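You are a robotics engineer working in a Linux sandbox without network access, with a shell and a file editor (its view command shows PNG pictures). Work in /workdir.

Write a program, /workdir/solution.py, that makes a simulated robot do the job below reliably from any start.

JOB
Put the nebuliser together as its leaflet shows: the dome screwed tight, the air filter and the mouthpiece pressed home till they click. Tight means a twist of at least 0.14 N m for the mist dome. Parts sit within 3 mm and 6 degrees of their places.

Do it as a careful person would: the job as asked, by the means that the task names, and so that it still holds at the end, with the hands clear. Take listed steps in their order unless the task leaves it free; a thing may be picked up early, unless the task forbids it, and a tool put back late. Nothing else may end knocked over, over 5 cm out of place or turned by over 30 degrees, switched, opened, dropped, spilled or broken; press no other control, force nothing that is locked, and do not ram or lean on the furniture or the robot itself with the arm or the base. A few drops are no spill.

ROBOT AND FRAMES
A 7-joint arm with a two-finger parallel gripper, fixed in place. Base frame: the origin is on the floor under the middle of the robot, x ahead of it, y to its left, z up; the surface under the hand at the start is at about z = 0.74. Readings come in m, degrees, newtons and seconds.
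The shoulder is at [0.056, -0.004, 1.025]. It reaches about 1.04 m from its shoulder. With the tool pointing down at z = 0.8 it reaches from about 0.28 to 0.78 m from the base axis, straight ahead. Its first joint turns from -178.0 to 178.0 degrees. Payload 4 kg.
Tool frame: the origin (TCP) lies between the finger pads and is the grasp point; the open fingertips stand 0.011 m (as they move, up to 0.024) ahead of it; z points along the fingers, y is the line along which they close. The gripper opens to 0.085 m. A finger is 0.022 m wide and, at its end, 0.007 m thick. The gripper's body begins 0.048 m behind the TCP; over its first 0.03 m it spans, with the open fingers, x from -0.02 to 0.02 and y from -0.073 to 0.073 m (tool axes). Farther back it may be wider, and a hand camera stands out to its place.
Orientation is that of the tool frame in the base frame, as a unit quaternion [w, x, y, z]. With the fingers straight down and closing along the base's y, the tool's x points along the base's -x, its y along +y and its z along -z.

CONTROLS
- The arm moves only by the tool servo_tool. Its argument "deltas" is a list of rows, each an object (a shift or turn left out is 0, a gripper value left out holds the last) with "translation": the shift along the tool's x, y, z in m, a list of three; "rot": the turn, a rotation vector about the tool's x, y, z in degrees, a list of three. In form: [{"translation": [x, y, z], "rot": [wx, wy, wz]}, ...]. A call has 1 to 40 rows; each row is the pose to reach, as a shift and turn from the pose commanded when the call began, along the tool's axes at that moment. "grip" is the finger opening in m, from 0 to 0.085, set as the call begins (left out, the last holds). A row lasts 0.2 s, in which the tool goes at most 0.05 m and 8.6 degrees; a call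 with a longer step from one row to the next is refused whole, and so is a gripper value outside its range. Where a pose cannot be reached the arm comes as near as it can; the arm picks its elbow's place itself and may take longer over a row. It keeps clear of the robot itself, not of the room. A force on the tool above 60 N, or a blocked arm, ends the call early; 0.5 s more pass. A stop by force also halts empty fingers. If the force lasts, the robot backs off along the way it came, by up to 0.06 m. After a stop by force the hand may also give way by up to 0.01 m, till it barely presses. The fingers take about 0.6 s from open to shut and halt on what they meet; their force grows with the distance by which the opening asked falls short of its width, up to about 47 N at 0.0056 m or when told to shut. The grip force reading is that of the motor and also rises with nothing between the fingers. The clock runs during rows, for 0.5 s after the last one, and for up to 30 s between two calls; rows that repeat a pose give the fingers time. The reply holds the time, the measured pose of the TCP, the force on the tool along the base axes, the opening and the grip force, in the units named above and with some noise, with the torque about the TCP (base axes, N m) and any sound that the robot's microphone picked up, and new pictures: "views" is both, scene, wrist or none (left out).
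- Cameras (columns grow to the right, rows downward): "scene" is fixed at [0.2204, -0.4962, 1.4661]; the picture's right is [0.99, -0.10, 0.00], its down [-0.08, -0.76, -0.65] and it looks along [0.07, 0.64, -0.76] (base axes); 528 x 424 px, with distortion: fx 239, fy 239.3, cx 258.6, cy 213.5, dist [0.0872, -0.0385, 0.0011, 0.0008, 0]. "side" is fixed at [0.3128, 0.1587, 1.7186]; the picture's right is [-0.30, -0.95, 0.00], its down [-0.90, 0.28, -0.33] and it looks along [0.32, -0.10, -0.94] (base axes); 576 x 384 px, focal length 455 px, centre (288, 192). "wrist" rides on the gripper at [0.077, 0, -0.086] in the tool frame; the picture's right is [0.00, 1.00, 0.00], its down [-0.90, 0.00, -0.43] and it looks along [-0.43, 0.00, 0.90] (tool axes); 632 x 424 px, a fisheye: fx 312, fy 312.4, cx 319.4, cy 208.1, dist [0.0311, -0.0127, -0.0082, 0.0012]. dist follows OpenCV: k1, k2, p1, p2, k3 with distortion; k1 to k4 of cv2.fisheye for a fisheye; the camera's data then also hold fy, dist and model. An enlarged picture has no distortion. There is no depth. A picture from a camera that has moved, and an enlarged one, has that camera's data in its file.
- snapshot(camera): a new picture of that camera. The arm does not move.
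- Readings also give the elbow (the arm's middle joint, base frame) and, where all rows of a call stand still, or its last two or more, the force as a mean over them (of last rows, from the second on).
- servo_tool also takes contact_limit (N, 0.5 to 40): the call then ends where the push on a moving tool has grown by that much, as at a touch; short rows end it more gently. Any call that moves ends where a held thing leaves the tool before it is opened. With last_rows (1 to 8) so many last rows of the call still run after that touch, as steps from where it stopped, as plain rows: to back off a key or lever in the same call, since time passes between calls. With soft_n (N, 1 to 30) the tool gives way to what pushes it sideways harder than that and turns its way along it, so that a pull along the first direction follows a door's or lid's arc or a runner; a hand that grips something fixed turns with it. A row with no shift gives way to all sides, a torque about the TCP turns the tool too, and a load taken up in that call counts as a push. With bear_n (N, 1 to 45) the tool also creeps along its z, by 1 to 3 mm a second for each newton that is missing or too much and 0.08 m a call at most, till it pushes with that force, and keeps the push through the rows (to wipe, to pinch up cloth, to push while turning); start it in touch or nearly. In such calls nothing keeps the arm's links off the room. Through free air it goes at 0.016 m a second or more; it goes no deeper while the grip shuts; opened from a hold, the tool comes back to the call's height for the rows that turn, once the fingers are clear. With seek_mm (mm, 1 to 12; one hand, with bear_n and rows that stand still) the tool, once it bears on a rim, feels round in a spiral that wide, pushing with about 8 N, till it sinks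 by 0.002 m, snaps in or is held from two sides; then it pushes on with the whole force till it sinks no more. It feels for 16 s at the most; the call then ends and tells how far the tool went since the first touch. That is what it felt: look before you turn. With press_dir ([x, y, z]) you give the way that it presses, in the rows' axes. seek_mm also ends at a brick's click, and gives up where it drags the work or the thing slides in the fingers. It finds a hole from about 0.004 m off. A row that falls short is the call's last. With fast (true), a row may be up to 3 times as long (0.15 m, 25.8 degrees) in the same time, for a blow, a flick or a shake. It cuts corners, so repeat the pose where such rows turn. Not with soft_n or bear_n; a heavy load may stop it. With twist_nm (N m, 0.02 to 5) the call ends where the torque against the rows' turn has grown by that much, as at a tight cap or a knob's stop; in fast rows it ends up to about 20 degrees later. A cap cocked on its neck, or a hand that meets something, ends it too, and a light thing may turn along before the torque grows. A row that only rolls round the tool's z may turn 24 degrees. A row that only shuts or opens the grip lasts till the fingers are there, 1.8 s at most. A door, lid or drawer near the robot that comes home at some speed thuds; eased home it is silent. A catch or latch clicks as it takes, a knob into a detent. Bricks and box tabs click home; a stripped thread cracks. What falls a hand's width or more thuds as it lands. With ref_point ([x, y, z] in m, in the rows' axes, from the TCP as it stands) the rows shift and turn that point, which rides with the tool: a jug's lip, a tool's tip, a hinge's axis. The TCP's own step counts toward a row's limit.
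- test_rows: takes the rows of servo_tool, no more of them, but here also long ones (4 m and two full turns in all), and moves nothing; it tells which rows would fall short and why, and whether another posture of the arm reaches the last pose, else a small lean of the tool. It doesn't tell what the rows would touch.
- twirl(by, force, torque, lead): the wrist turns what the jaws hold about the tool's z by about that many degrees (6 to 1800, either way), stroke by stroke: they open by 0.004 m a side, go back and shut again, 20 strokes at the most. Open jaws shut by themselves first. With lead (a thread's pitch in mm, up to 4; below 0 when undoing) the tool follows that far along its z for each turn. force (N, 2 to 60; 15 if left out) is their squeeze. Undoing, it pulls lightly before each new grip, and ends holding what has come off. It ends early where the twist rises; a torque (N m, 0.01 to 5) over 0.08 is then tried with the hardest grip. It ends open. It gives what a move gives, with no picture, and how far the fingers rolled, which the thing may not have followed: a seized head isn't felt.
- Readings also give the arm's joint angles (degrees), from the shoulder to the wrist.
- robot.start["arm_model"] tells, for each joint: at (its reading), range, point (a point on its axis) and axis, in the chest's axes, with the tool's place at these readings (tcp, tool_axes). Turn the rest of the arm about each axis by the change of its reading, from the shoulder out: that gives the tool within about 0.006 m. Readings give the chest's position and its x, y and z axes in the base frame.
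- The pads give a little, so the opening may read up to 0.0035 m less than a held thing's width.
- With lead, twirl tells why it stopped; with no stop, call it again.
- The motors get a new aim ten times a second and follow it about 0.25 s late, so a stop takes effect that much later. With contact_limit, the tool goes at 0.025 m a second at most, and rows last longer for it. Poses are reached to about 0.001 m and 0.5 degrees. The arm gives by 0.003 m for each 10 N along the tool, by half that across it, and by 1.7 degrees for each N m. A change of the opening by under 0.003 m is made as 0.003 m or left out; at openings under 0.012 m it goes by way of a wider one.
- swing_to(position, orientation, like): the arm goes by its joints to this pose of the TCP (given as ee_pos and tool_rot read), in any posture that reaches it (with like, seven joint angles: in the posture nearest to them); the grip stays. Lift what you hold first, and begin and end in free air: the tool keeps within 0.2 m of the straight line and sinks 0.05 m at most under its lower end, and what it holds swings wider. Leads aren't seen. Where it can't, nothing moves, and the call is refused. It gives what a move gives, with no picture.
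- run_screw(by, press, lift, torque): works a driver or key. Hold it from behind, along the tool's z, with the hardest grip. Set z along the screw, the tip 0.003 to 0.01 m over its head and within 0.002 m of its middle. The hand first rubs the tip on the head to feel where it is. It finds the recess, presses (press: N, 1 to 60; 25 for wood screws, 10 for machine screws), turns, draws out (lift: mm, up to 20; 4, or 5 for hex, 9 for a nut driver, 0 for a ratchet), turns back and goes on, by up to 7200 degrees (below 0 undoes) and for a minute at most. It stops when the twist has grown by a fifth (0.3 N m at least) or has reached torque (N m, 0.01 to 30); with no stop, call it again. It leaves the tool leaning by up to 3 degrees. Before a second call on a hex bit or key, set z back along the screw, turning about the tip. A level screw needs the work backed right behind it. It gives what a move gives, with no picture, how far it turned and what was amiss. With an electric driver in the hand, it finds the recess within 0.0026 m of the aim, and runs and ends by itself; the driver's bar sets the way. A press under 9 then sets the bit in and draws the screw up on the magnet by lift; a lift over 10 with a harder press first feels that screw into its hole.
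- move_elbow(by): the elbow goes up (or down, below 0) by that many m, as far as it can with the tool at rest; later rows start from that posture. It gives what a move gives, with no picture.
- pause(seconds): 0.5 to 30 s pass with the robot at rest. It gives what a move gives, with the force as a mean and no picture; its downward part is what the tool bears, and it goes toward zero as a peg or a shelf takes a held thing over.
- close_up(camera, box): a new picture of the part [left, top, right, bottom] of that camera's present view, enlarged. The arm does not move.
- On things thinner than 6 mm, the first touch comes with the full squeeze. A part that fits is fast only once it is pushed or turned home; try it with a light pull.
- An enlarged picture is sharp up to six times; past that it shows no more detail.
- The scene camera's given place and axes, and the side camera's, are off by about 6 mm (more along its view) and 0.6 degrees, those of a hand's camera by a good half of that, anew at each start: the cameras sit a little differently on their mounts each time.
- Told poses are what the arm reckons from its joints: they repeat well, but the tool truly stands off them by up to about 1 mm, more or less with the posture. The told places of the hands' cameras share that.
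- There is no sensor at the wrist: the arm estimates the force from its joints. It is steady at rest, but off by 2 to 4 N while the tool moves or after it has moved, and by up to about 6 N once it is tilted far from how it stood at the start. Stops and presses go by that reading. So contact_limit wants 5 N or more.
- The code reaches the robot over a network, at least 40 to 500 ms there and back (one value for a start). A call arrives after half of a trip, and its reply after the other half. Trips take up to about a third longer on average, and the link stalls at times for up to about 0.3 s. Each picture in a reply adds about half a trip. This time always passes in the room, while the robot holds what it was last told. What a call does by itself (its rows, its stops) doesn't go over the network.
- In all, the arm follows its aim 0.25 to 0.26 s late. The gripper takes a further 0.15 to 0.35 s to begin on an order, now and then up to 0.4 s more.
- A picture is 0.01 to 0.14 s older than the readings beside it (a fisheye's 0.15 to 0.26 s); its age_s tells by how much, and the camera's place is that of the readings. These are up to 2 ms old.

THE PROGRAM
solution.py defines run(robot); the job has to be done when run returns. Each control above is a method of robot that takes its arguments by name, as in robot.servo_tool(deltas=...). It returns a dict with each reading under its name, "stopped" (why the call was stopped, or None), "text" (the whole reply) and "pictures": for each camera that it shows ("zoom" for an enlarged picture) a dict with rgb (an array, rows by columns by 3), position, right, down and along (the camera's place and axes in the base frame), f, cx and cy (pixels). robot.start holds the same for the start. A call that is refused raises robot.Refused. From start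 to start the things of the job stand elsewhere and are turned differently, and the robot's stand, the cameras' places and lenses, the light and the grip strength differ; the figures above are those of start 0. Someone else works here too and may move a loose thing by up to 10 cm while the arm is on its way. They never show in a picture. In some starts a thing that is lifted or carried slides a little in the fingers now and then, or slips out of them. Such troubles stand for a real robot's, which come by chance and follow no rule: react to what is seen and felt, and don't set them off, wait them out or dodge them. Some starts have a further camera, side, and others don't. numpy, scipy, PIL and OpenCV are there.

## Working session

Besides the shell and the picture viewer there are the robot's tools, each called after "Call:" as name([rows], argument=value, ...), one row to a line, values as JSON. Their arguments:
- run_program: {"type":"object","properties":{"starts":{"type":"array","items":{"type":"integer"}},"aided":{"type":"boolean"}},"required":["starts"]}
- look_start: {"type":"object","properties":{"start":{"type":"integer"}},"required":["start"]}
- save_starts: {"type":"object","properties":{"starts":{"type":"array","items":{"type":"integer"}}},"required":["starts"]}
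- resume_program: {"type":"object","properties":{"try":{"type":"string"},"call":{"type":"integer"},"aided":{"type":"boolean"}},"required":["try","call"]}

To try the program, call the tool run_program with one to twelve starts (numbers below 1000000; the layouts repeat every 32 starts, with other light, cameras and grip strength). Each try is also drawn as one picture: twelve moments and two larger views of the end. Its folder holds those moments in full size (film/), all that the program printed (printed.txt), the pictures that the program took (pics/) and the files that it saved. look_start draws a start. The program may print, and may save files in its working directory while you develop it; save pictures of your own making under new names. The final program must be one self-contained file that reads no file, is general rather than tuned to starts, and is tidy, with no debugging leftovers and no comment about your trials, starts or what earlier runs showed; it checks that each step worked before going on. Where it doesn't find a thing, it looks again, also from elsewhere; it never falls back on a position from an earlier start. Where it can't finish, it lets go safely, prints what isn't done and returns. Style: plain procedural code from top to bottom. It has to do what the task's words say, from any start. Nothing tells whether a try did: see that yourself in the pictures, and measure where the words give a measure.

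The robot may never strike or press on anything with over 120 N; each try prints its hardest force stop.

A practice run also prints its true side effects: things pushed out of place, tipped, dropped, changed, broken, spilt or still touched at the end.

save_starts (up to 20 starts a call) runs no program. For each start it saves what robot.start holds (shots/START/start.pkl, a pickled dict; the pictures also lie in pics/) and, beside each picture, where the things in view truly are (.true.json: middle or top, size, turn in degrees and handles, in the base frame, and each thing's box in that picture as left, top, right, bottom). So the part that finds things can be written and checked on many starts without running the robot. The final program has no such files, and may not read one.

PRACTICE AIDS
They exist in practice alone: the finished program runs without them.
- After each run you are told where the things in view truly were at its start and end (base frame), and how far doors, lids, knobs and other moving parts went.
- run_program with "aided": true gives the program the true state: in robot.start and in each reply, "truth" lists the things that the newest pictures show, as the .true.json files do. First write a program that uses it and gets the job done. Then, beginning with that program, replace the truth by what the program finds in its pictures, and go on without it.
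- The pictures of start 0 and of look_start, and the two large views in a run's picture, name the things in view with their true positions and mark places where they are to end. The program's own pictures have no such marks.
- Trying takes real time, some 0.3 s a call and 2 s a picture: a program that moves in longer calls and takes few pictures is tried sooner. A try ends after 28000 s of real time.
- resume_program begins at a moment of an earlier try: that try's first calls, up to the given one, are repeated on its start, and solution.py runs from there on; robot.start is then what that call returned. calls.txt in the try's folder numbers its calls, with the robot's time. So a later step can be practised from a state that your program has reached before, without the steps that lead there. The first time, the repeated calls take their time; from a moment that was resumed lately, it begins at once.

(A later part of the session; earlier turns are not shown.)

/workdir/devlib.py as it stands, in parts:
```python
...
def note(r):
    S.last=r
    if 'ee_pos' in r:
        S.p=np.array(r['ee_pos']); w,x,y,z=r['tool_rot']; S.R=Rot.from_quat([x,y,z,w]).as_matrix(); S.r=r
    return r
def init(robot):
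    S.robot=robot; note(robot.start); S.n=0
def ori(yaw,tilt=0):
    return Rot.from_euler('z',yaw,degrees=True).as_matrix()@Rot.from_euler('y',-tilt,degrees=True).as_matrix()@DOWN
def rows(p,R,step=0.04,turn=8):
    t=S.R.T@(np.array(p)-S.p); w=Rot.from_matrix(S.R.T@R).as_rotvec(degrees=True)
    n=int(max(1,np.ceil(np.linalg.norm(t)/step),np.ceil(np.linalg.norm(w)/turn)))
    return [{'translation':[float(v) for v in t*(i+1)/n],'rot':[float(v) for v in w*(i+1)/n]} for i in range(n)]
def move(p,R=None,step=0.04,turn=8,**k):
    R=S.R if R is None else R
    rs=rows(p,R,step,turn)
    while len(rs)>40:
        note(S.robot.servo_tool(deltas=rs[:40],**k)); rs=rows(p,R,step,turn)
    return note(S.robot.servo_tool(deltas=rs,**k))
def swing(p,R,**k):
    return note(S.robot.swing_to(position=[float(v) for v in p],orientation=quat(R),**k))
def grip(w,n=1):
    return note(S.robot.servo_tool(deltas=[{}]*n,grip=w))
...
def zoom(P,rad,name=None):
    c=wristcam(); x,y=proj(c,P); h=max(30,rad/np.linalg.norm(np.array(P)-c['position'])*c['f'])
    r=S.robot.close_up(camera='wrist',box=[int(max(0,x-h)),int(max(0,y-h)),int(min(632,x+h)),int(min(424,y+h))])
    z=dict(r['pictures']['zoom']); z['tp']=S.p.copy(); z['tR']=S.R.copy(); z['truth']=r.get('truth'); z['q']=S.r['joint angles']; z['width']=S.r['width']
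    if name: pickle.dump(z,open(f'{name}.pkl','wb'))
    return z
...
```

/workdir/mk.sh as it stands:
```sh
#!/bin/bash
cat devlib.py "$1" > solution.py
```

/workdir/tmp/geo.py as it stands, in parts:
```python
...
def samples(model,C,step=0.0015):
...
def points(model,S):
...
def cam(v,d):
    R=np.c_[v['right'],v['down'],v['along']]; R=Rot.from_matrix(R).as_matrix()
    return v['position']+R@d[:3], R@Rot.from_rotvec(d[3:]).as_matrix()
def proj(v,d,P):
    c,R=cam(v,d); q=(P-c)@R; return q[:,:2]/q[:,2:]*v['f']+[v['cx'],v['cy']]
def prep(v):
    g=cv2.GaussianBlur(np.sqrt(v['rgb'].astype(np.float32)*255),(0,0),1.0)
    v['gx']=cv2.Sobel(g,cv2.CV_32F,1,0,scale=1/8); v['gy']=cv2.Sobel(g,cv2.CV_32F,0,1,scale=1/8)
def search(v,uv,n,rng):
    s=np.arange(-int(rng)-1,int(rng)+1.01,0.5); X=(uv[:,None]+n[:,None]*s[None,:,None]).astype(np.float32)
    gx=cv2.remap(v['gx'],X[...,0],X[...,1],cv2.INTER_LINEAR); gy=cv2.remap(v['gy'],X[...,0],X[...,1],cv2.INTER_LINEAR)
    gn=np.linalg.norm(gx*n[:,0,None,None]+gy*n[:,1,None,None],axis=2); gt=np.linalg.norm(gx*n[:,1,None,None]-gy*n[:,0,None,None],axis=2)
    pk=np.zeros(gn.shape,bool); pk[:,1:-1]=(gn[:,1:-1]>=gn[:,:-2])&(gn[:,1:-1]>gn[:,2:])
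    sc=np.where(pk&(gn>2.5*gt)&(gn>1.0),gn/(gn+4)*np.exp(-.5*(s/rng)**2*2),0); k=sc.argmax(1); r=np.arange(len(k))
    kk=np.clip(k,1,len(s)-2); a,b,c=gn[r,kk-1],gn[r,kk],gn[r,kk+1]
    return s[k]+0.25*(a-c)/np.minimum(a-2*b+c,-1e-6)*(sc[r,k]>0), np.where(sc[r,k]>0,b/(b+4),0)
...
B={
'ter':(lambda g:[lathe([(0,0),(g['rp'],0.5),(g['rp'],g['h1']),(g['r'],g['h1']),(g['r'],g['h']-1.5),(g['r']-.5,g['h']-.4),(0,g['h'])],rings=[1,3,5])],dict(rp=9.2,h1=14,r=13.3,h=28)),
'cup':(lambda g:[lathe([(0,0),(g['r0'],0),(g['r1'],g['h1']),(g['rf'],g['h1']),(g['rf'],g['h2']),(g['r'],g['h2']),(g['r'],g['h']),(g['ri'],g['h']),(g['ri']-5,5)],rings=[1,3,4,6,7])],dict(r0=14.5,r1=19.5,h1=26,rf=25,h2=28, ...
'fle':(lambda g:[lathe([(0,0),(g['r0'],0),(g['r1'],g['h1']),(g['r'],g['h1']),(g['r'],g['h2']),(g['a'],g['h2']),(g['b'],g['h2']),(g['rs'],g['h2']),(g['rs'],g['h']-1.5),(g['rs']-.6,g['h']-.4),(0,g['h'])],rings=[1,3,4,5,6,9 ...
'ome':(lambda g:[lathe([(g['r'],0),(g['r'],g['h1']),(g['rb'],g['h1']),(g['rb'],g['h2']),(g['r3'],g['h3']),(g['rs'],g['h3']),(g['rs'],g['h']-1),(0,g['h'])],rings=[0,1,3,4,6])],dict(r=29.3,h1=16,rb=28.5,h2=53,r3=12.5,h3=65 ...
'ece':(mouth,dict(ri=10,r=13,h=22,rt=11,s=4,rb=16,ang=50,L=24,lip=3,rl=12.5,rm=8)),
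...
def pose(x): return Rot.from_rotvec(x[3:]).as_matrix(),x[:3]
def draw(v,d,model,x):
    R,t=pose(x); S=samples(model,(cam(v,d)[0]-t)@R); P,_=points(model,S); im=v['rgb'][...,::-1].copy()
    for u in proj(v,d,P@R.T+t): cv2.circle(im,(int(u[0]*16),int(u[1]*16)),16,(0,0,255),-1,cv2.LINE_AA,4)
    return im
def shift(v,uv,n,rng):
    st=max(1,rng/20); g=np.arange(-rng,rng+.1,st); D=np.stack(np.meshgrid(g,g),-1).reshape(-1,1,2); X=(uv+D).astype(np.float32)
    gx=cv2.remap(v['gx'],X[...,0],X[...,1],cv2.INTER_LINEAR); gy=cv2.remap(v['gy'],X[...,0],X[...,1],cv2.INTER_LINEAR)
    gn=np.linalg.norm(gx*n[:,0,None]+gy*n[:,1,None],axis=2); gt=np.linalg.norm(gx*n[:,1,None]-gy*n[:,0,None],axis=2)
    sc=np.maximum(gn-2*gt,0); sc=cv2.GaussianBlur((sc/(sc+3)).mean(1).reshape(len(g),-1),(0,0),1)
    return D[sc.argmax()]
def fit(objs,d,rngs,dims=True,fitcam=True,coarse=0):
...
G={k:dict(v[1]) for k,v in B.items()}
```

```bash
cd /workdir/tmp; cat > geo3.py <<'E'
from geo import *
import geo
def up(x,y,yaw=0): return np.r_[x,y,.74,0,0,np.radians(yaw)]
RC=np.array([[0,1,0],[-.9026,0,-.4305],[-.4305,0,.9026]]).T; PC=np.array([.077,0,-.0857])
def fingers(g,st):
    w=g['w'+st]; z0=g['z'+st]; z1=z0+g['len']; x=11; t=g['t']; s=g['s']; out=[]
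    for q in (1,-1):
        L=[((x,w+s,z0+1),(x,w+s,z1-6)),((x,w+t,z0+1),(x,w+t,z1-6)),((x,w+s+.3,z0),(x,w+t-.3,z0))]
        L+=[((x-g['c'],w+.5,z1-g['c']),(x-g['c'],w+t-.5,z1-g['c']))]
        if st!='s': L+=[((-x,w,z0+1),(-x,w,z1-6)),((-x+1,w,z0),(x-1,w,z0))]
        if st=='o': L+=[((-x+6,w,z1),(x-6,w,z1)),((x,w,z0+1),(x,w,z1-6))]
        for a,b in L: out.append(dict(line=np.array([a,b])*[1,q,1]/1000,n=max(4,int(np.linalg.norm(np.subtract(a,b))))))
    if st=='o':
        for q in (1,-1): out.append(dict(line=np.array([(g['px'],g['py']-8,g['pz']),(g['px'],g['py']-1,g['pz'])])*[1,q,1]/1000,n=5))
    return out
FG=dict(wo=42.55,wh=20,ws=0,zo=-26.5,zh=-15.5,zs=-13.5,len=37.5,t=7.5,s=1.2,c=.4,px=19.5,py=18,pz=-62)
runs={0:up(.716,-.053,94),4:up(.586,-.004,92),7:up(.565,-.095,85),13:up(.552,-.029,-87)}
D={0:[1.76,.59,-1.93,-.009,.641,-.17],4:[-.43,-1.22,1.77,.106,.494,.051],7:[.29,-3.88,-4.93,-.099,.476,-.393],13:[-.4,-2.42,-2.45,-.089,.102,.405]}
D={s:np.r_[np.array(d[:3])/1000,np.radians(d[3:])] for s,d in D.items()}
def load(s,n):
    v=pickle.load(open(f'../runs/007_start{s}/{n}.pkl','rb')); prep(v); return v
def toolview(v): return dict(v,position=PC,right=RC[:,0],down=RC[:,1],along=RC[:,2])
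FV={s:[(toolview(load(s,n)),st) for n,st in (('L','o'),('R','o'),('shut','s'),('half','h'))] for s in runs}
def dr():
    ims=[draw(v,D[s],fingers(FG,st)[:-2 if st=='o' else None],np.zeros(6)) for s in (0,7) for v,st in FV[s]]
    cv2.imwrite('m.png',cv2.resize(np.vstack([np.hstack([(255*(i/255)**.6).astype(np.uint8) for i in ims[k*4:k*4+4]]) for k in range(2)]),None,fx=.75,fy=.75,interpolation=cv2.INTER_AREA))
keys=['wo','wh','ws','zh','zs','len','t','s','c']
for rng,co in ((1,3),(.7,1),(.5,0),(.5,0),(.3,0),(.3,0)):
    obs=[]
    for s in runs:
        for v,st in FV[s]:
            m=fingers(FG,st)[:-2 if st=='o' else None]; S=samples(m,PC); P,T=points(m,S); uv=proj(v,D[s],P); k=((uv>5)&(uv<627)).all(1); S,P,T,uv=S[k],P[k],T[k],uv[k]
            tt=proj(v,D[s],P+1e-4*T)-uv; n=tt[:,::-1]*[1,-1]/np.linalg.norm(tt,axis=1)[:,None]; sc=v['f']/100
            if co: uv=uv+shift(v,uv,n,co*sc)
            e,w=search(v,uv,n,rng*sc); k=w>0; obs.append((s,v,st,S[k],(uv+n*e[:,None])[k],n[k],w[k]/sc))
    x=np.r_[np.concatenate([D[s] for s in runs]),[FG[k] for k in keys]]
    def res(x):
        for i,s in enumerate(runs): D[s]=x[6*i:6*i+6]
        for k,val in zip(keys,x[24:]): FG[k]=val
        c=max(rng/3,co); out=[]
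        for s,v,st,S,uv,n,w in obs:
            e=((proj(v,D[s],points(fingers(FG,st),S)[0])-uv)*n).sum(1)*w; out.append(np.sign(e)*c*np.sqrt(np.log1p((e/c)**2)))
        return np.concatenate(out+[[(FG['wo']-42.55)*10]])
    for it in range(4):
        r=res(x); J=np.stack([(res(x+1e-6*e)-r)/1e-6 for e in np.eye(len(x))],1); x=x-np.linalg.lstsq(J,r,rcond=None)[0]
    r=res(x); print(rng,r.std().round(3),{k:round(float(FG[k]),2) for k in keys})
for s in runs: print(s,(D[s][:3]*1000).round(2),np.degrees(D[s][3:]).round(3))
dr()
pickle.dump(D,open('cams.pkl','wb'))
f0=B['ser'][0]
B['ser']=(lambda g:[p for i,p in enumerate(f0(g)) if i!=1],None)
G['ser']=dict(a=95,b=65,c=16,h=70,H=82,r=26,ri=22.5,cx=-40,cy=4,rh=10.5,hx=58,hy=26,x0=27,x1=77,y0=-47,y1=-17)
def free(v,d,x):
    m=B['ser'][0](G['ser'])
    for rng,co in ((2,6),(1.5,0),(1,0),(.7,0)):
        R,t=pose(x); c=cam(v,d)[0]; S=samples(m,(c-t)@R); P0,T=points(m,S); P=P0@R.T+t; uv=proj(v,d,P); tt=proj(v,d,P+1e-4*T@R.T)-uv; n=tt[:,::-1]*[1,-1]/np.linalg.norm(tt,axis=1)[:,None]; sc=v['f']/((t-c)@v['along'])/1000
        if co: uv=uv+shift(v,uv,n,co*sc)
        e,w=search(v,uv,n,max(1.5,rng*sc)); uv=uv+n*e[:,None]
        o=least_squares(lambda x:((proj(v,d,P0@pose(x)[0].T+x[:3])-uv)*n).sum(1)*w/sc,x,loss='cauchy',f_scale=max(rng/4,co)); x=o.x
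    R,t=pose(x); return np.r_[(t+R@[0,0,.07])*1000,np.degrees(R[:2,2]),o.fun.std()]
for s in runs:
    out=[]
    for i in range(8):
        v=load(s,f'ser{i}'); v['position']=v['tp']+np.c_[v['right'],v['down'],v['along']]@RC.T@PC
        out.append(free(v,D[s],runs[s]))
    np.set_printoptions(suppress=True,linewidth=200); print(s); print(np.array(out).round(2).T)
E
python3 geo3.py
```

```text
1 0.24 {'wo': 42.55, 'wh': 20.01, 'ws': -1.48, 'zh': -15.06, 'zs': -13.92, 'len': 37.58, 't': 6.92, 's': 1.39, 'c': 1.1}
0.7 0.163 {'wo': 42.56, 'wh': 19.97, 'ws': -1.31, 'zh': -14.89, 'zs': -13.63, 'len': 37.38, 't': 6.63, 's': 1.48, 'c': 1.43}
0.5 0.041 {'wo': 42.56, 'wh': 19.98, 'ws': -0.93, 'zh': -14.88, 'zs': -13.53, 'len': 37.36, 't': 6.57, 's': 1.54, 'c': 1.42}
0.5 0.04 {'wo': 42.56, 'wh': 19.98, 'ws': -0.9, 'zh': -14.88, 'zs': -13.53, 'len': 37.36, 't': 6.56, 's': 1.54, 'c': 1.43}
0.3 0.031 {'wo': 42.56, 'wh': 19.98, 'ws': -0.93, 'zh': -14.88, 'zs': -13.53, 'len': 37.36, 't': 6.57, 's': 1.54, 'c': 1.43}
0.3 0.025 {'wo': 42.56, 'wh': 19.98, 'ws': -0.94, 'zh': -14.88, 'zs': -13.53, 'len': 37.36, 't': 6.57, 's': 1.53, 'c': 1.43}
0 [ 3.04  1.19 -3.97] [-0.1    0.341 -0.179]
4 [-0.23 -0.82  1.5 ] [0.114 0.448 0.162]
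7 [ 0.43 -3.7  -3.94] [-0.032  0.359 -0.167]
13 [-0.62 -2.34 -3.07] [-0.105  0.134  0.347]
0
[[716.9  716.4  716.3  715.72 716.84 717.08 716.45 716.49]
 [-53.62 -53.08 -53.8  -53.09 -53.77 -53.08 -52.99 -53.17]
 [809.39 809.44 809.96 809.43 809.13 809.24 810.34 809.83]
 [ -0.1    0.11  -0.11  -0.12  -0.03  -0.08  -0.03  -0.02]
 [  0.15  -0.03   0.17   0.1    0.05  -0.07   0.08   0.16]
 [  0.15   0.15   0.12   0.11   0.13   0.17   0.21   0.2 ]]
4
[[586.26 585.68 585.66 585.34 586.27 586.06 586.1  586.27]
 [ -3.56  -3.42  -3.97  -3.64  -3.4   -3.3   -3.76  -3.53]
 [809.28 808.91 809.22 808.95 809.72 809.09 809.43 809.47]
 [ -0.07   0.16  -0.07   0.    -0.01  -0.05  -0.01   0.07]
 [  0.01  -0.01  -0.     0.21  -0.02  -0.14   0.05   0.02]
 [  0.16   0.13   0.11   0.1    0.15   0.12   0.18   0.19]]
7
[[564.56 564.21 563.82 563.94 564.67 564.77 564.22 564.55]
 [-94.96 -94.93 -94.9  -94.54 -94.79 -94.28 -95.43 -94.47]
 [808.93 809.12 809.19 808.79 809.1  808.68 809.   809.07]
 [  0.04  -0.15   0.     0.05   0.04  -0.17   0.1    0.12]
 [  0.17   0.    -0.     0.21   0.03  -0.1    0.11   0.22]
 [  0.14   0.13   0.14   0.13   0.14   0.15   0.2    0.19]]
13
[[552.36 552.47 552.37 551.88 552.7  552.61 551.9  552.49]
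 [-29.37 -29.55 -29.45 -28.81 -29.22 -29.01 -29.85 -29.09]
 [808.6  808.99 808.54 809.05 809.73 809.82 808.94 809.49]
 [ -0.08  -0.29   0.02  -0.1   -0.09  -0.02   0.17   0.01]
 [ -0.23  -0.34   0.17   0.01  -0.08  -0.05   0.12  -0.08]
 [  0.18   0.2    0.18   0.19   0.15   0.21   0.17   0.19]]
```

View /workdir/tmp/m.png

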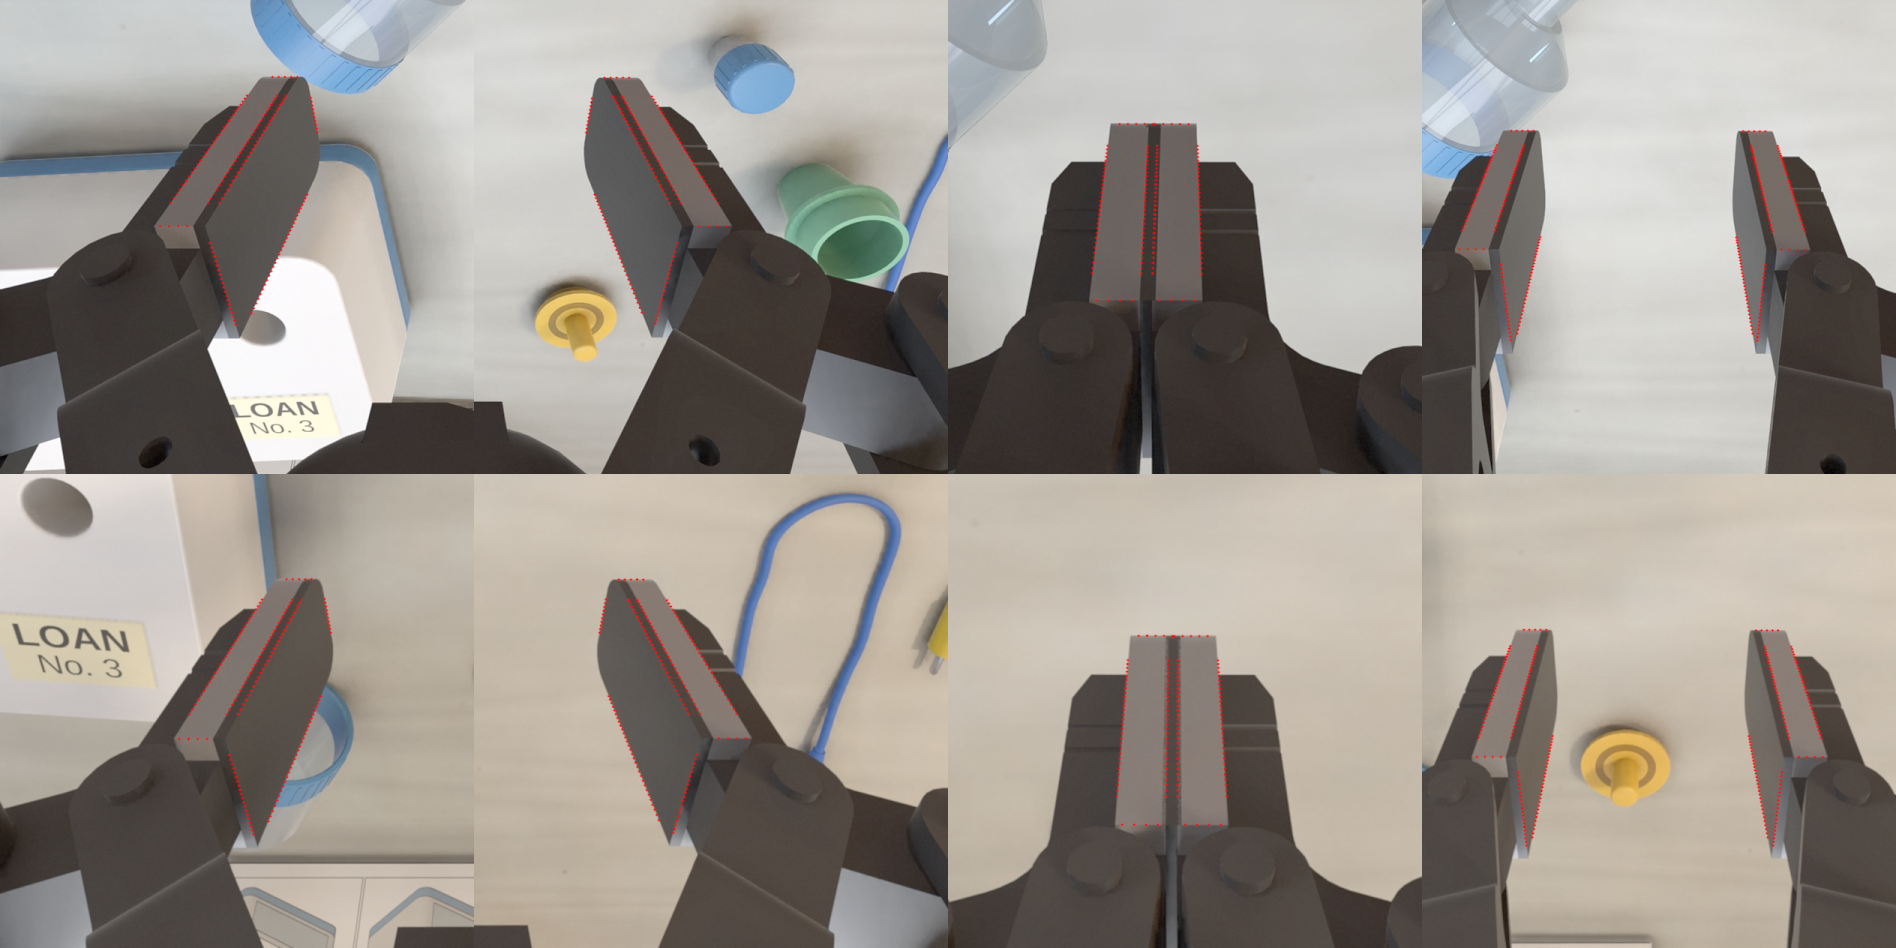

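```bash
cd /workdir
cd tmp; cat > geo1.py <<'E'
from geo import *
RC=np.array([[0,1,0],[-.9026,0,-.4305],[-.4305,0,.9026]]).T; PC=np.array([.077,0,-.0857])
D=pickle.load(open('cams.pkl','rb')); d=D[0]+np.r_[RC.T@[0,0,-.0007],0,0,0]
def up(x,y,yaw=0): return np.r_[x,y,.74,0,0,np.radians(yaw)]
def ly(c,ax,off,R=None):
    R=Rot.from_euler('z',ax,degrees=True)*Rot.from_euler('y',90,degrees=True) if R is None else R
    return np.r_[np.array(c)-R.apply(off),R.as_rotvec()]
X={'ter':up(.6,.28),'cup':up(.678,.336),'fle':up(.766,.23),'peg':up(.565,-.18),'ome':ly([.542,.062,.769],134,[0,0,.041]),
   'ece':ly([.623,-.236,.752],-67,[0,-.008,.0305]),'ser':up(.716,-.053,94)}
G['ser'].update(a=95,b=65,cy=4,r=26.5,ri=22.5,H=82)
objs=[]
for k in X:
    vs=[pickle.load(open(f,'rb')) for f in sorted(glob.glob(f'../runs/006_start0/{k}*.pkl'))]
    if k=='ser': vs=[pickle.load(open(f'../runs/007_start0/ser{i}.pkl','rb')) for i in (7,5)]+vs
    for v in vs: prep(v); v['position']=v['tp']+np.c_[v['right'],v['down'],v['along']]@RC.T@PC
    objs.append(dict(k=k,x=X[k],views=vs))
sys.stdout=None
for o in objs:
    fit([o],d,[2,2],dims=False,fitcam=False,coarse=3)
    fit([o],d,[1.5,1.5,1,1,1,.7,.7],fitcam=False)
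sys.stdout=sys.__stdout__
for k in G: print(k,{n:round(float(x),2) for n,x in G[k].items()})
for o in objs: print(o['k'],o['x'][:3].round(4),pose(o['x'])[0][:,2].round(3),pose(o['x'])[0][:,0].round(3))
ims=[cv2.resize(draw(v,d,B[o['k']][0](G[o['k']]),o['x']),(400,400),interpolation=cv2.INTER_AREA) for o in objs for v in o['views']]
ims+=[0*ims[0]]*(20-len(ims))
cv2.imwrite('m.png',np.vstack([np.hstack(ims[i*5:i*5+5]) for i in range(4)]))
pickle.dump((G,d,[(o['k'],o['x']) for o in objs]),open('geo.pkl','wb'))
E
python3 geo1.py
```

```text
ter {'rp': 9.63, 'h1': 14.14, 'r': 13.64, 'h': 27.95}
cup {'r0': 14.81, 'r1': 20.59, 'h1': 25.8, 'rf': 25.08, 'h2': 27.86, 'r': 20.93, 'h': 40.01, 'ri': 18.3}
fle {'r0': 15.96, 'r1': 18.64, 'h1': 7.01, 'r': 22.1, 'h2': 9.11, 'a': 15.16, 'b': 10.92, 'rs': 6.43, 'h': 28.38}
ome {'r': 29.25, 'h1': 16.11, 'rb': 29.05, 'h2': 51.44, 'r3': 14.09, 'h3': 64.8, 'rs': 9.64, 'h': 81.75}
ece {'ri': 9.67, 'r': 12.88, 'h': 20.05, 'rt': 11.55, 's': 8.15, 'rb': 13.71, 'ang': 47.01, 'L': 24.43, 'lip': 3.4, 'rl': 12.59, 'rm': 8.46}
peg {'r': 8.41, 'h1': 11.96, 'h': 24.12, 'a': 34.78}
ser {'a': 94.84, 'b': 64.9, 'c': 15.73, 'h': 70.26, 'H': 82.37, 'r': 25.0, 'ri': 22.25, 'cx': -39.91, 'cy': 4.76, 'rh': 10.54, 'hx': 58.01, 'hy': 26.14, 'x0': 27.12, 'x1': 77.32, 'y0': -47.46, 'y1': -17.15}
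ter [0.6003 0.2801 0.74  ] [-0.  0.  1.] [ 0.988 -0.156  0.   ]
cup [0.6788 0.3364 0.74  ] [ 0. -0.  1.] [ 1.     0.014 -0.   ]
fle [0.7666 0.2296 0.74  ] [ 0. -0.  1.] [ 0.995 -0.103 -0.   ]
peg [ 0.5654 -0.1799  0.74  ] [0. 0. 1.] [ 1.    -0.001 -0.   ]
ome [0.5722 0.0339 0.7705] [-0.711  0.702 -0.03 ] [ 0.396  0.365 -0.842]
ece [ 0.6173 -0.2052  0.7557] [ 0.384 -0.917 -0.105] [-0.131  0.059 -0.99 ]
ser [ 0.7163 -0.0536  0.74  ] [-0.  0.  1.] [-0.062  0.998 -0.   ]
```

View /workdir/tmp/m.png

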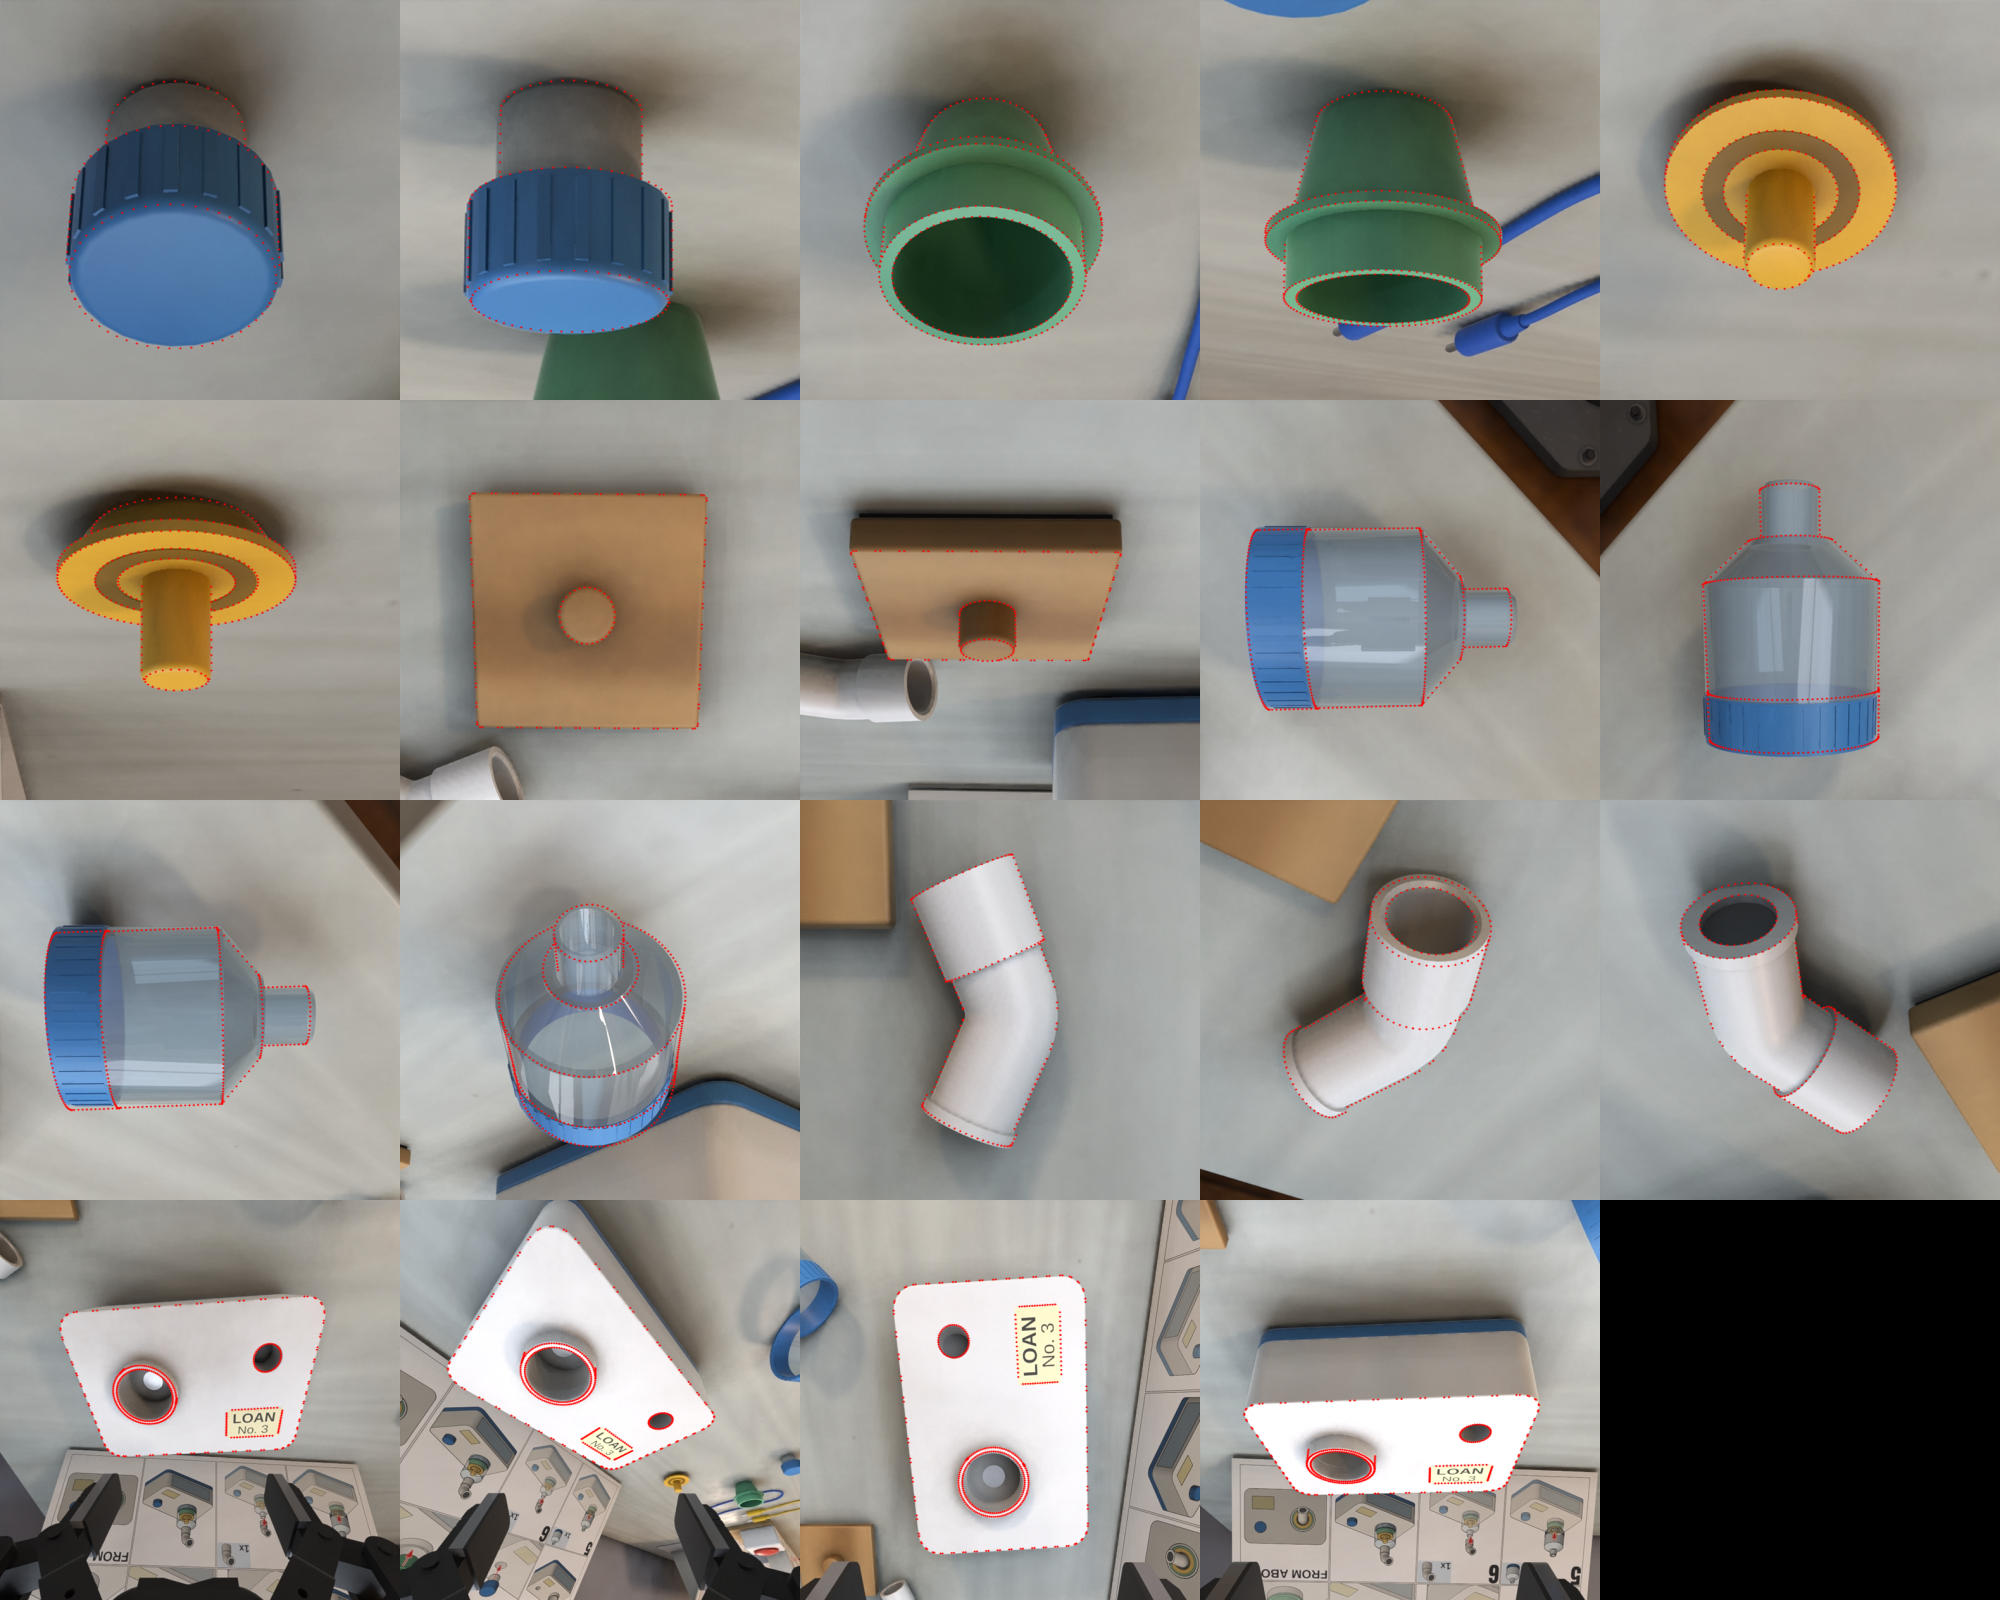

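```bash
cd /workdir
cat > exp/e3.py <<'E'
def sh(tag=''):
    r=S.r; extra=[l for l in r['text'].split('\n') if not l.startswith(('clock','ee_pos','tool_rot','ft_force','moment','width','finger_force','joint','elbow','chest','mean force'))]
    print(tag,r['clock'],r['ee_pos'],'F',r['ft_force'],'M',r['moment'],'w',r['width'],r['finger_force'],r['stopped'],extra)
def tru(n):
    for t in S.robot.snapshot(camera='scene')['truth']:
        if t['name'] in n: print('   TRUTH',t['name'],t['centre'],t['yaw'],t['tilt'])
N=np.array([.7163,-.0536,.74]); NR=Rot.from_euler('z',93.6,degrees=True).as_matrix()
H=N+NR@[.058,.026,.07]; C=N+NR@[-.04,.005,.07]
def pick(p,w,R):
    swing(np.array(p)*[1,1,0]+[0,0,.92],R); move(np.array(p)+[0,0,.04],R,grip=w); move(p,R); move(p,R); grip(0); sh('grip'); move(np.array(p)*[1,1,0]+[0,0,.9],R)
def run(robot):
    init(robot)
    R=ori(0)
    pick([.6003,.2801,.74+.016+.023],.045,R)
    move(H+[0,0,.08],R); move(H+[0,0,.044],R);move(H+[0,0,.044],R); sh('above'); zoom(H+[0,0,.02],.05)
    for i in range(12):
        note(robot.servo_tool(deltas=[{'translation':[0,0,.002]}]*2)); sh('down')
        if S.r['ft_force'][2]>40: break
    tru(['air filter'])
    grip(.045); move(S.p+[0,0,.08],R); tru(['air filter']); zoom(H,.04)
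    pick([.6788,.3364,.74+.030+.022],.06,R)
    move(C+[0,0,.09],R); move(C+[0,0,.06],R);move(C+[0,0,.06],R); sh('above'); zoom(C+[0,0,.02],.06)
    move(C+[0,0,.034],R,contact_limit=6); sh('down'); tru(['medicine cup'])
    grip(.06); move(S.p+[0,0,.08],R); tru(['medicine cup']);zoom(C,.05)
    pick([.7666,.2296,.74+.012+.024],.035,ori(0,15))
    R=ori(0,15)
    move(C+[0,0,.10],R); move(C+[0,0,.066],R);move(C+[0,0,.066],R); sh('above'); zoom(C+[0,0,.03],.06)
    move(C+[0,0,.05],R,contact_limit=6); sh('down'); tru(['mist baffle'])
    grip(.035); move(S.p+[0,0,.08],R); tru(['mist baffle']);zoom(C,.05)
E
./mk.sh exp/e3.py
```

```text
(no output)
```

Call:
run_program(starts=[0], aided=true)

```text
start 0: the program ran to its end; ended at 70 s after 59 calls; force stops 0; side effects: none; picture: runs/008_start0/film.png
truly, at the start (base frame, m): nebuliser middle [0.716, -0.053, 0.781], turned 94.0 degrees; medicine cup middle [0.678, 0.336, 0.76], turned 165.0 degrees; mist baffle middle [0.766, 0.23, 0.754], turned -80.0 degrees; air filter middle [0.6, 0.28, 0.754], turned -18.0 degrees; mist dome middle [0.542, 0.062, 0.769], turned 134.0 degrees; mouthpiece middle [0.623, -0.236, 0.752], turned 157.0 degrees; drying peg middle [0.565, -0.18, 0.752], turned -90.0 degrees
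truly, at the end (base frame, m): nebuliser middle [0.716, -0.053, 0.781], turned 94.0 degrees; medicine cup middle [0.714, -0.095, 0.816], turned 165.0 degrees; mist baffle middle [0.714, -0.094, 0.843], turned -79.0 degrees; air filter middle [0.549, 0.279, 0.754], turned -25.0 degrees; mist dome middle [0.542, 0.062, 0.769], turned 134.0 degrees; mouthpiece middle [0.623, -0.236, 0.752], turned 157.0 degrees; nebuliser leaflet middle [0.936, -0.032, 0.873], turned -94.0 degrees; drying peg middle [0.565, -0.18, 0.752], turned -90.0 degrees
6.4 [0.6868, 0.0028, 0.85] F [-1.4, -0.5, 2.0] M [0.24, 0.13, 0.04] w 0.0 35.2 None []
down 17.5 [0.6866, 0.0029, 0.8479] F [0.0, 1.0, 1.1] M [-0.02, 0.17, 0.07] w 0.0 35.2 None []
down 18.6 [0.6868, 0.0027, 0.8463] F [0.1, 0.3, 1.5] M [0.06, 0.3, 0.03] w 0.0 34.1 None []
down 19.7 [0.6868, 0.0027, 0.844] F [0.6, 0.6, 2.0] M [-0.2, 0.34, 0.02] w 0.0 34.8 None []
down 20.8 [0.6869, 0.0027, 0.842] F [2.0, 0.1, 3.0] M [0.11, 0.52, 0.11] w 0.0 35.5 None []
down 21.8 [0.6868, 0.0026, 0.8401] F [0.9, -0.1, 4.2] M [0.18, 0.35, 0.05] w 0.0 35.0 None []
down 23.0 [0.6867, 0.003, 0.8381] F [1.8, -1.2, 3.9] M [0.38, 0.45, 0.16] w 0.0 35.1 None []
down 24.1 [0.6866, 0.0026, 0.8361] F [0.8, -1.4, 1.7] M [0.33, 0.19, 0.17] w 0.0 35.2 None []
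down 25.1 [0.6866, 0.0027, 0.8341] F [2.4, -2.5, 2.6] M [0.41, 0.33, 0.16] w 0.0 34.7 None []
down 26.2 [0.687, 0.0027, 0.8339] F [1.4, -1.1, 4.9] M [0.18, 0.24, 0.19] w 0.0 35.5 None []
down 27.2 [0.687, 0.0027, 0.8339] F [0.1, -1.3, 7.0] M [0.18, 0.28, 0.17] w 0.0 35.2 None []
   TRUTH air filter [0.549, 0.279, 0.754] -25.0 0
   TRUTH air filter [0.549, 0.279, 0.754] -25.0 0
grip 39.4 [0.6791, 0.337, 0.7926] F [0.5, 0.4, 4.3] M [-0.14, 0.29, 0.08] w 0.036 45.7 None []
above 45.6 [0.7134, -0.0934, 0.8702] F [0.1, 0.4, 2.1] M [0.09, 0.22, -0.08] w 0.036 46.4 None []
down 48.0 [0.7142, -0.095, 0.8487] F [-0.8, -0.3, 1.9] M [0.02, 0.04, 0.05] w 0.036 46.3 stopped in row 1: the force on the tool changed by as much as was asked; the commanded pose now lies on the row's line, as far along as the tool got ["stopped in row 1: the force on the tool changed by as much as was asked; the commanded pose now lies on the row's line, as far along as the tool got"]
   TRUTH medicine cup [0.714, -0.095, 0.816] 165.0 0
   TRUTH medicine cup [0.714, -0.095, 0.816] 165.0 0
grip 58.6 [0.7662, 0.2299, 0.7756] F [0.6, -0.1, 5.2] M [0.13, 0.51, 0.03] w 0.0129 46.8 None []
above 64.3 [0.7139, -0.0935, 0.8759] F [0.1, -1.1, 1.2] M [0.19, 0.28, 0.14] w 0.0129 46.8 None []
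down 66.1 [0.7139, -0.0935, 0.8643] F [0.4, -0.7, 1.9] M [0.06, 0.21, 0.25] w 0.0129 47.0 stopped in row 1: the force on the tool changed by as much as was asked; the commanded pose now lies on the row's line, as far along as the tool got ["stopped in row 1: the force on the tool changed by as much as was asked; the commanded pose now lies on the row's line, as far along as the tool got"]
   TRUTH mist baffle [0.715, -0.094, 0.843] -79.0 0
   TRUTH mist baffle [0.714, -0.094, 0.843] -79.0 0
```

```bash
cd /workdir; python3 - <<'E'
s=open('exp/e3.py').read()
h=s[:s.index('def run')]
open('exp/h.py','w').write(h.replace("r['stopped'],extra)","extra)"))
E
cat > mk.sh <<'E'
#!/bin/bash
cat devlib.py exp/h.py "$1" > solution.py
E
cat > exp/e4.py <<'E'
def tool(z,x):
    z=np.array(z,float); z/=np.linalg.norm(z); x=np.array(x,float); x-=z*(x@z); x/=np.linalg.norm(x); return np.c_[x,np.cross(z,x),z]
def run(robot):
    init(robot); note(robot.servo_tool(deltas=[{}]))
    R=ori(0)
    pick([.5493,.2791,.74+.016+.023],.045,R)
    move(H+[0,0,.08],R); move(H+[0,0,.044],R);move(H+[0,0,.044],R); sh('above'); zoom(H+[0,0,.02],.05)
    for i in range(18):
        note(robot.servo_tool(deltas=[{'translation':[0,0,.002]}]*2)); sh('down')
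        if S.r['ft_force'][2]>35: break
    tru(['air filter'])
    move(S.p,R);grip(.045); move(S.p+[0,0,.10],R); tru(['air filter']); zoom(H,.04)
    a=np.array([-.711,.702,0]); c=np.array([.5722,.0339,.7693])+a*.033
    R=tool(-a+[0,0,-1],-a)
    swing(c+[0,0,.16],R); move(c-R[:,2]*.07,R,grip=.085); tru(['mist dome']); zoom(c,.06)
    move(c-R[:,2]*.004,R); move(c-R[:,2]*.004,R); grip(0); sh('grip'); move(S.p+[0,0,.05],R); zoom(S.p,.06)
    Q=Rot.from_rotvec(np.cross(a,[0,0,1])*np.pi/2).as_matrix(); R2=Q@R
    print(robot.test_rows(deltas=rows(S.p,R2))['text'])
    move(S.p,R2); sh('turned'); zoom(S.p,.06); tru(['mist dome'])
E
./mk.sh exp/e4.py
```

```text
(no output)
```

Call:
resume_program(try="008_start0", call=59, aided=true)

```text
start 0: the program ran to its end; ended at 135 s after 48 calls; force stops 0; side effects: neb dome is still touched; picture: runs/009_start0/film.png
truly, at the start (base frame, m): nebuliser middle [0.716, -0.053, 0.781], turned 94.0 degrees; medicine cup middle [0.678, 0.336, 0.76], turned 165.0 degrees; mist baffle middle [0.766, 0.23, 0.754], turned -80.0 degrees; air filter middle [0.6, 0.28, 0.754], turned -18.0 degrees; mist dome middle [0.542, 0.062, 0.769], turned 134.0 degrees; mouthpiece middle [0.623, -0.236, 0.752], turned 157.0 degrees; drying peg middle [0.565, -0.18, 0.752], turned -90.0 degrees
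truly, at the end (base frame, m): nebuliser middle [0.716, -0.053, 0.781], turned 94.0 degrees; medicine cup middle [0.714, -0.095, 0.816], turned 165.0 degrees; mist baffle middle [0.714, -0.094, 0.843], turned -79.0 degrees; air filter middle [0.687, 0.003, 0.81], turned -25.0 degrees; mist dome middle [0.544, 0.062, 0.827], turned -44.0 degrees; mouthpiece middle [0.623, -0.236, 0.752], turned 157.0 degrees; drying peg middle [0.565, -0.18, 0.752], turned -90.0 degrees; nebuliser leaflet middle [0.936, -0.032, 0.873], turned -94.0 degrees; blue lead middle [0.697, 0.424, 0.743]; blue plug middle [0.803, 0.399, 0.746], turned -90.0 degrees
grip 79.5 [0.5491, 0.2789, 0.7789] F [1.6, 2.0, 1.5] M [-0.16, 0.41, 0.22] w 0.0262 46.6 []
above 85.1 [0.6854, 0.0033, 0.8525] F [0.6, 0.1, 1.5] M [-0.14, 0.29, 0.18] w 0.0262 46.3 []
down 86.5 [0.6852, 0.0032, 0.8502] F [1.8, 1.1, 0.3] M [-0.14, 0.48, 0.17] w 0.0262 46.5 []
down 87.5 [0.6852, 0.0031, 0.8485] F [1.3, -0.5, 1.4] M [-0.01, 0.47, 0.17] w 0.0262 46.9 []
down 88.6 [0.686, 0.0032, 0.8468] F [2.3, 0.0, 1.5] M [-0.12, 0.23, 0.12] w 0.0262 46.5 []
down 89.7 [0.6859, 0.0031, 0.8445] F [0.1, -0.1, 2.8] M [-0.05, 0.11, 0.11] w 0.0262 46.8 []
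down 90.8 [0.6861, 0.0032, 0.8426] F [1.0, 0.4, 3.2] M [0.07, 0.27, 0.06] w 0.0262 47.3 []
down 91.8 [0.6861, 0.0032, 0.8402] F [0.8, -0.4, 0.1] M [0.15, 0.26, 0.08] w 0.0262 46.8 []
down 92.9 [0.6861, 0.0029, 0.8385] F [2.5, -0.9, 1.7] M [0.19, 0.29, 0.11] w 0.0262 47.1 []
down 94.0 [0.6862, 0.0031, 0.837] F [3.4, -1.3, 2.5] M [0.3, 0.24, 0.11] w 0.0262 46.9 []
down 95.1 [0.6862, 0.0031, 0.8365] F [3.4, -1.2, 3.9] M [0.21, 0.37, 0.15] w 0.0262 46.2 []
down 96.2 [0.6863, 0.0029, 0.8364] F [3.2, -0.5, 7.9] M [0.12, 0.56, 0.2] w 0.0262 47.0 []
down 97.2 [0.6863, 0.0029, 0.8364] F [2.0, -0.6, 10.6] M [0.14, 0.58, 0.19] w 0.0262 47.1 []
down 98.3 [0.6865, 0.003, 0.8364] F [1.1, -0.5, 13.5] M [0.11, 0.6, 0.2] w 0.0262 46.8 []
down 99.3 [0.6868, 0.0033, 0.8361] F [0.4, -0.6, 16.2] M [0.13, 0.65, 0.18] w 0.0262 46.8 []
down 100.4 [0.6871, 0.003, 0.8361] F [-0.7, 0.0, 19.0] M [0.14, 0.7, 0.19] w 0.0262 46.4 []
down 101.5 [0.687, 0.003, 0.8361] F [-0.8, -0.8, 21.4] M [0.09, 0.65, 0.21] w 0.0262 46.5 []
down 102.6 [0.687, 0.0031, 0.836] F [-1.8, -0.8, 24.2] M [0.07, 0.67, 0.22] w 0.0262 47.1 []
down 103.7 [0.6871, 0.0031, 0.836] F [-2.4, -0.8, 25.4] M [0.08, 0.67, 0.23] w 0.0262 47.3 []
down 104.8 [0.6866, 0.003, 0.8353] F [-6.3, -1.3, 28.9] M [0.14, 0.57, 0.17] w 0.0262 46.8 ['heard: snap']
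   TRUTH air filter [0.687, 0.003, 0.81] -25.0 0
   TRUTH air filter [0.687, 0.003, 0.81] -25.0 0
   TRUTH mist dome [0.542, 0.062, 0.769] 134.0 90
grip 130.3 [0.5472, 0.0593, 0.7723] F [0.6, -0.8, 0.6] M [-0.02, 0.6, 0.12] w 0.0581 46.0 []
every row is in reach
turned 134.9 [0.5476, 0.0592, 0.8233] F [-0.9, 0.2, 1.8] M [-0.16, -0.14, -0.15] w 0.0581 45.5 []
   TRUTH mist dome [0.544, 0.062, 0.827] -44.0 1
```

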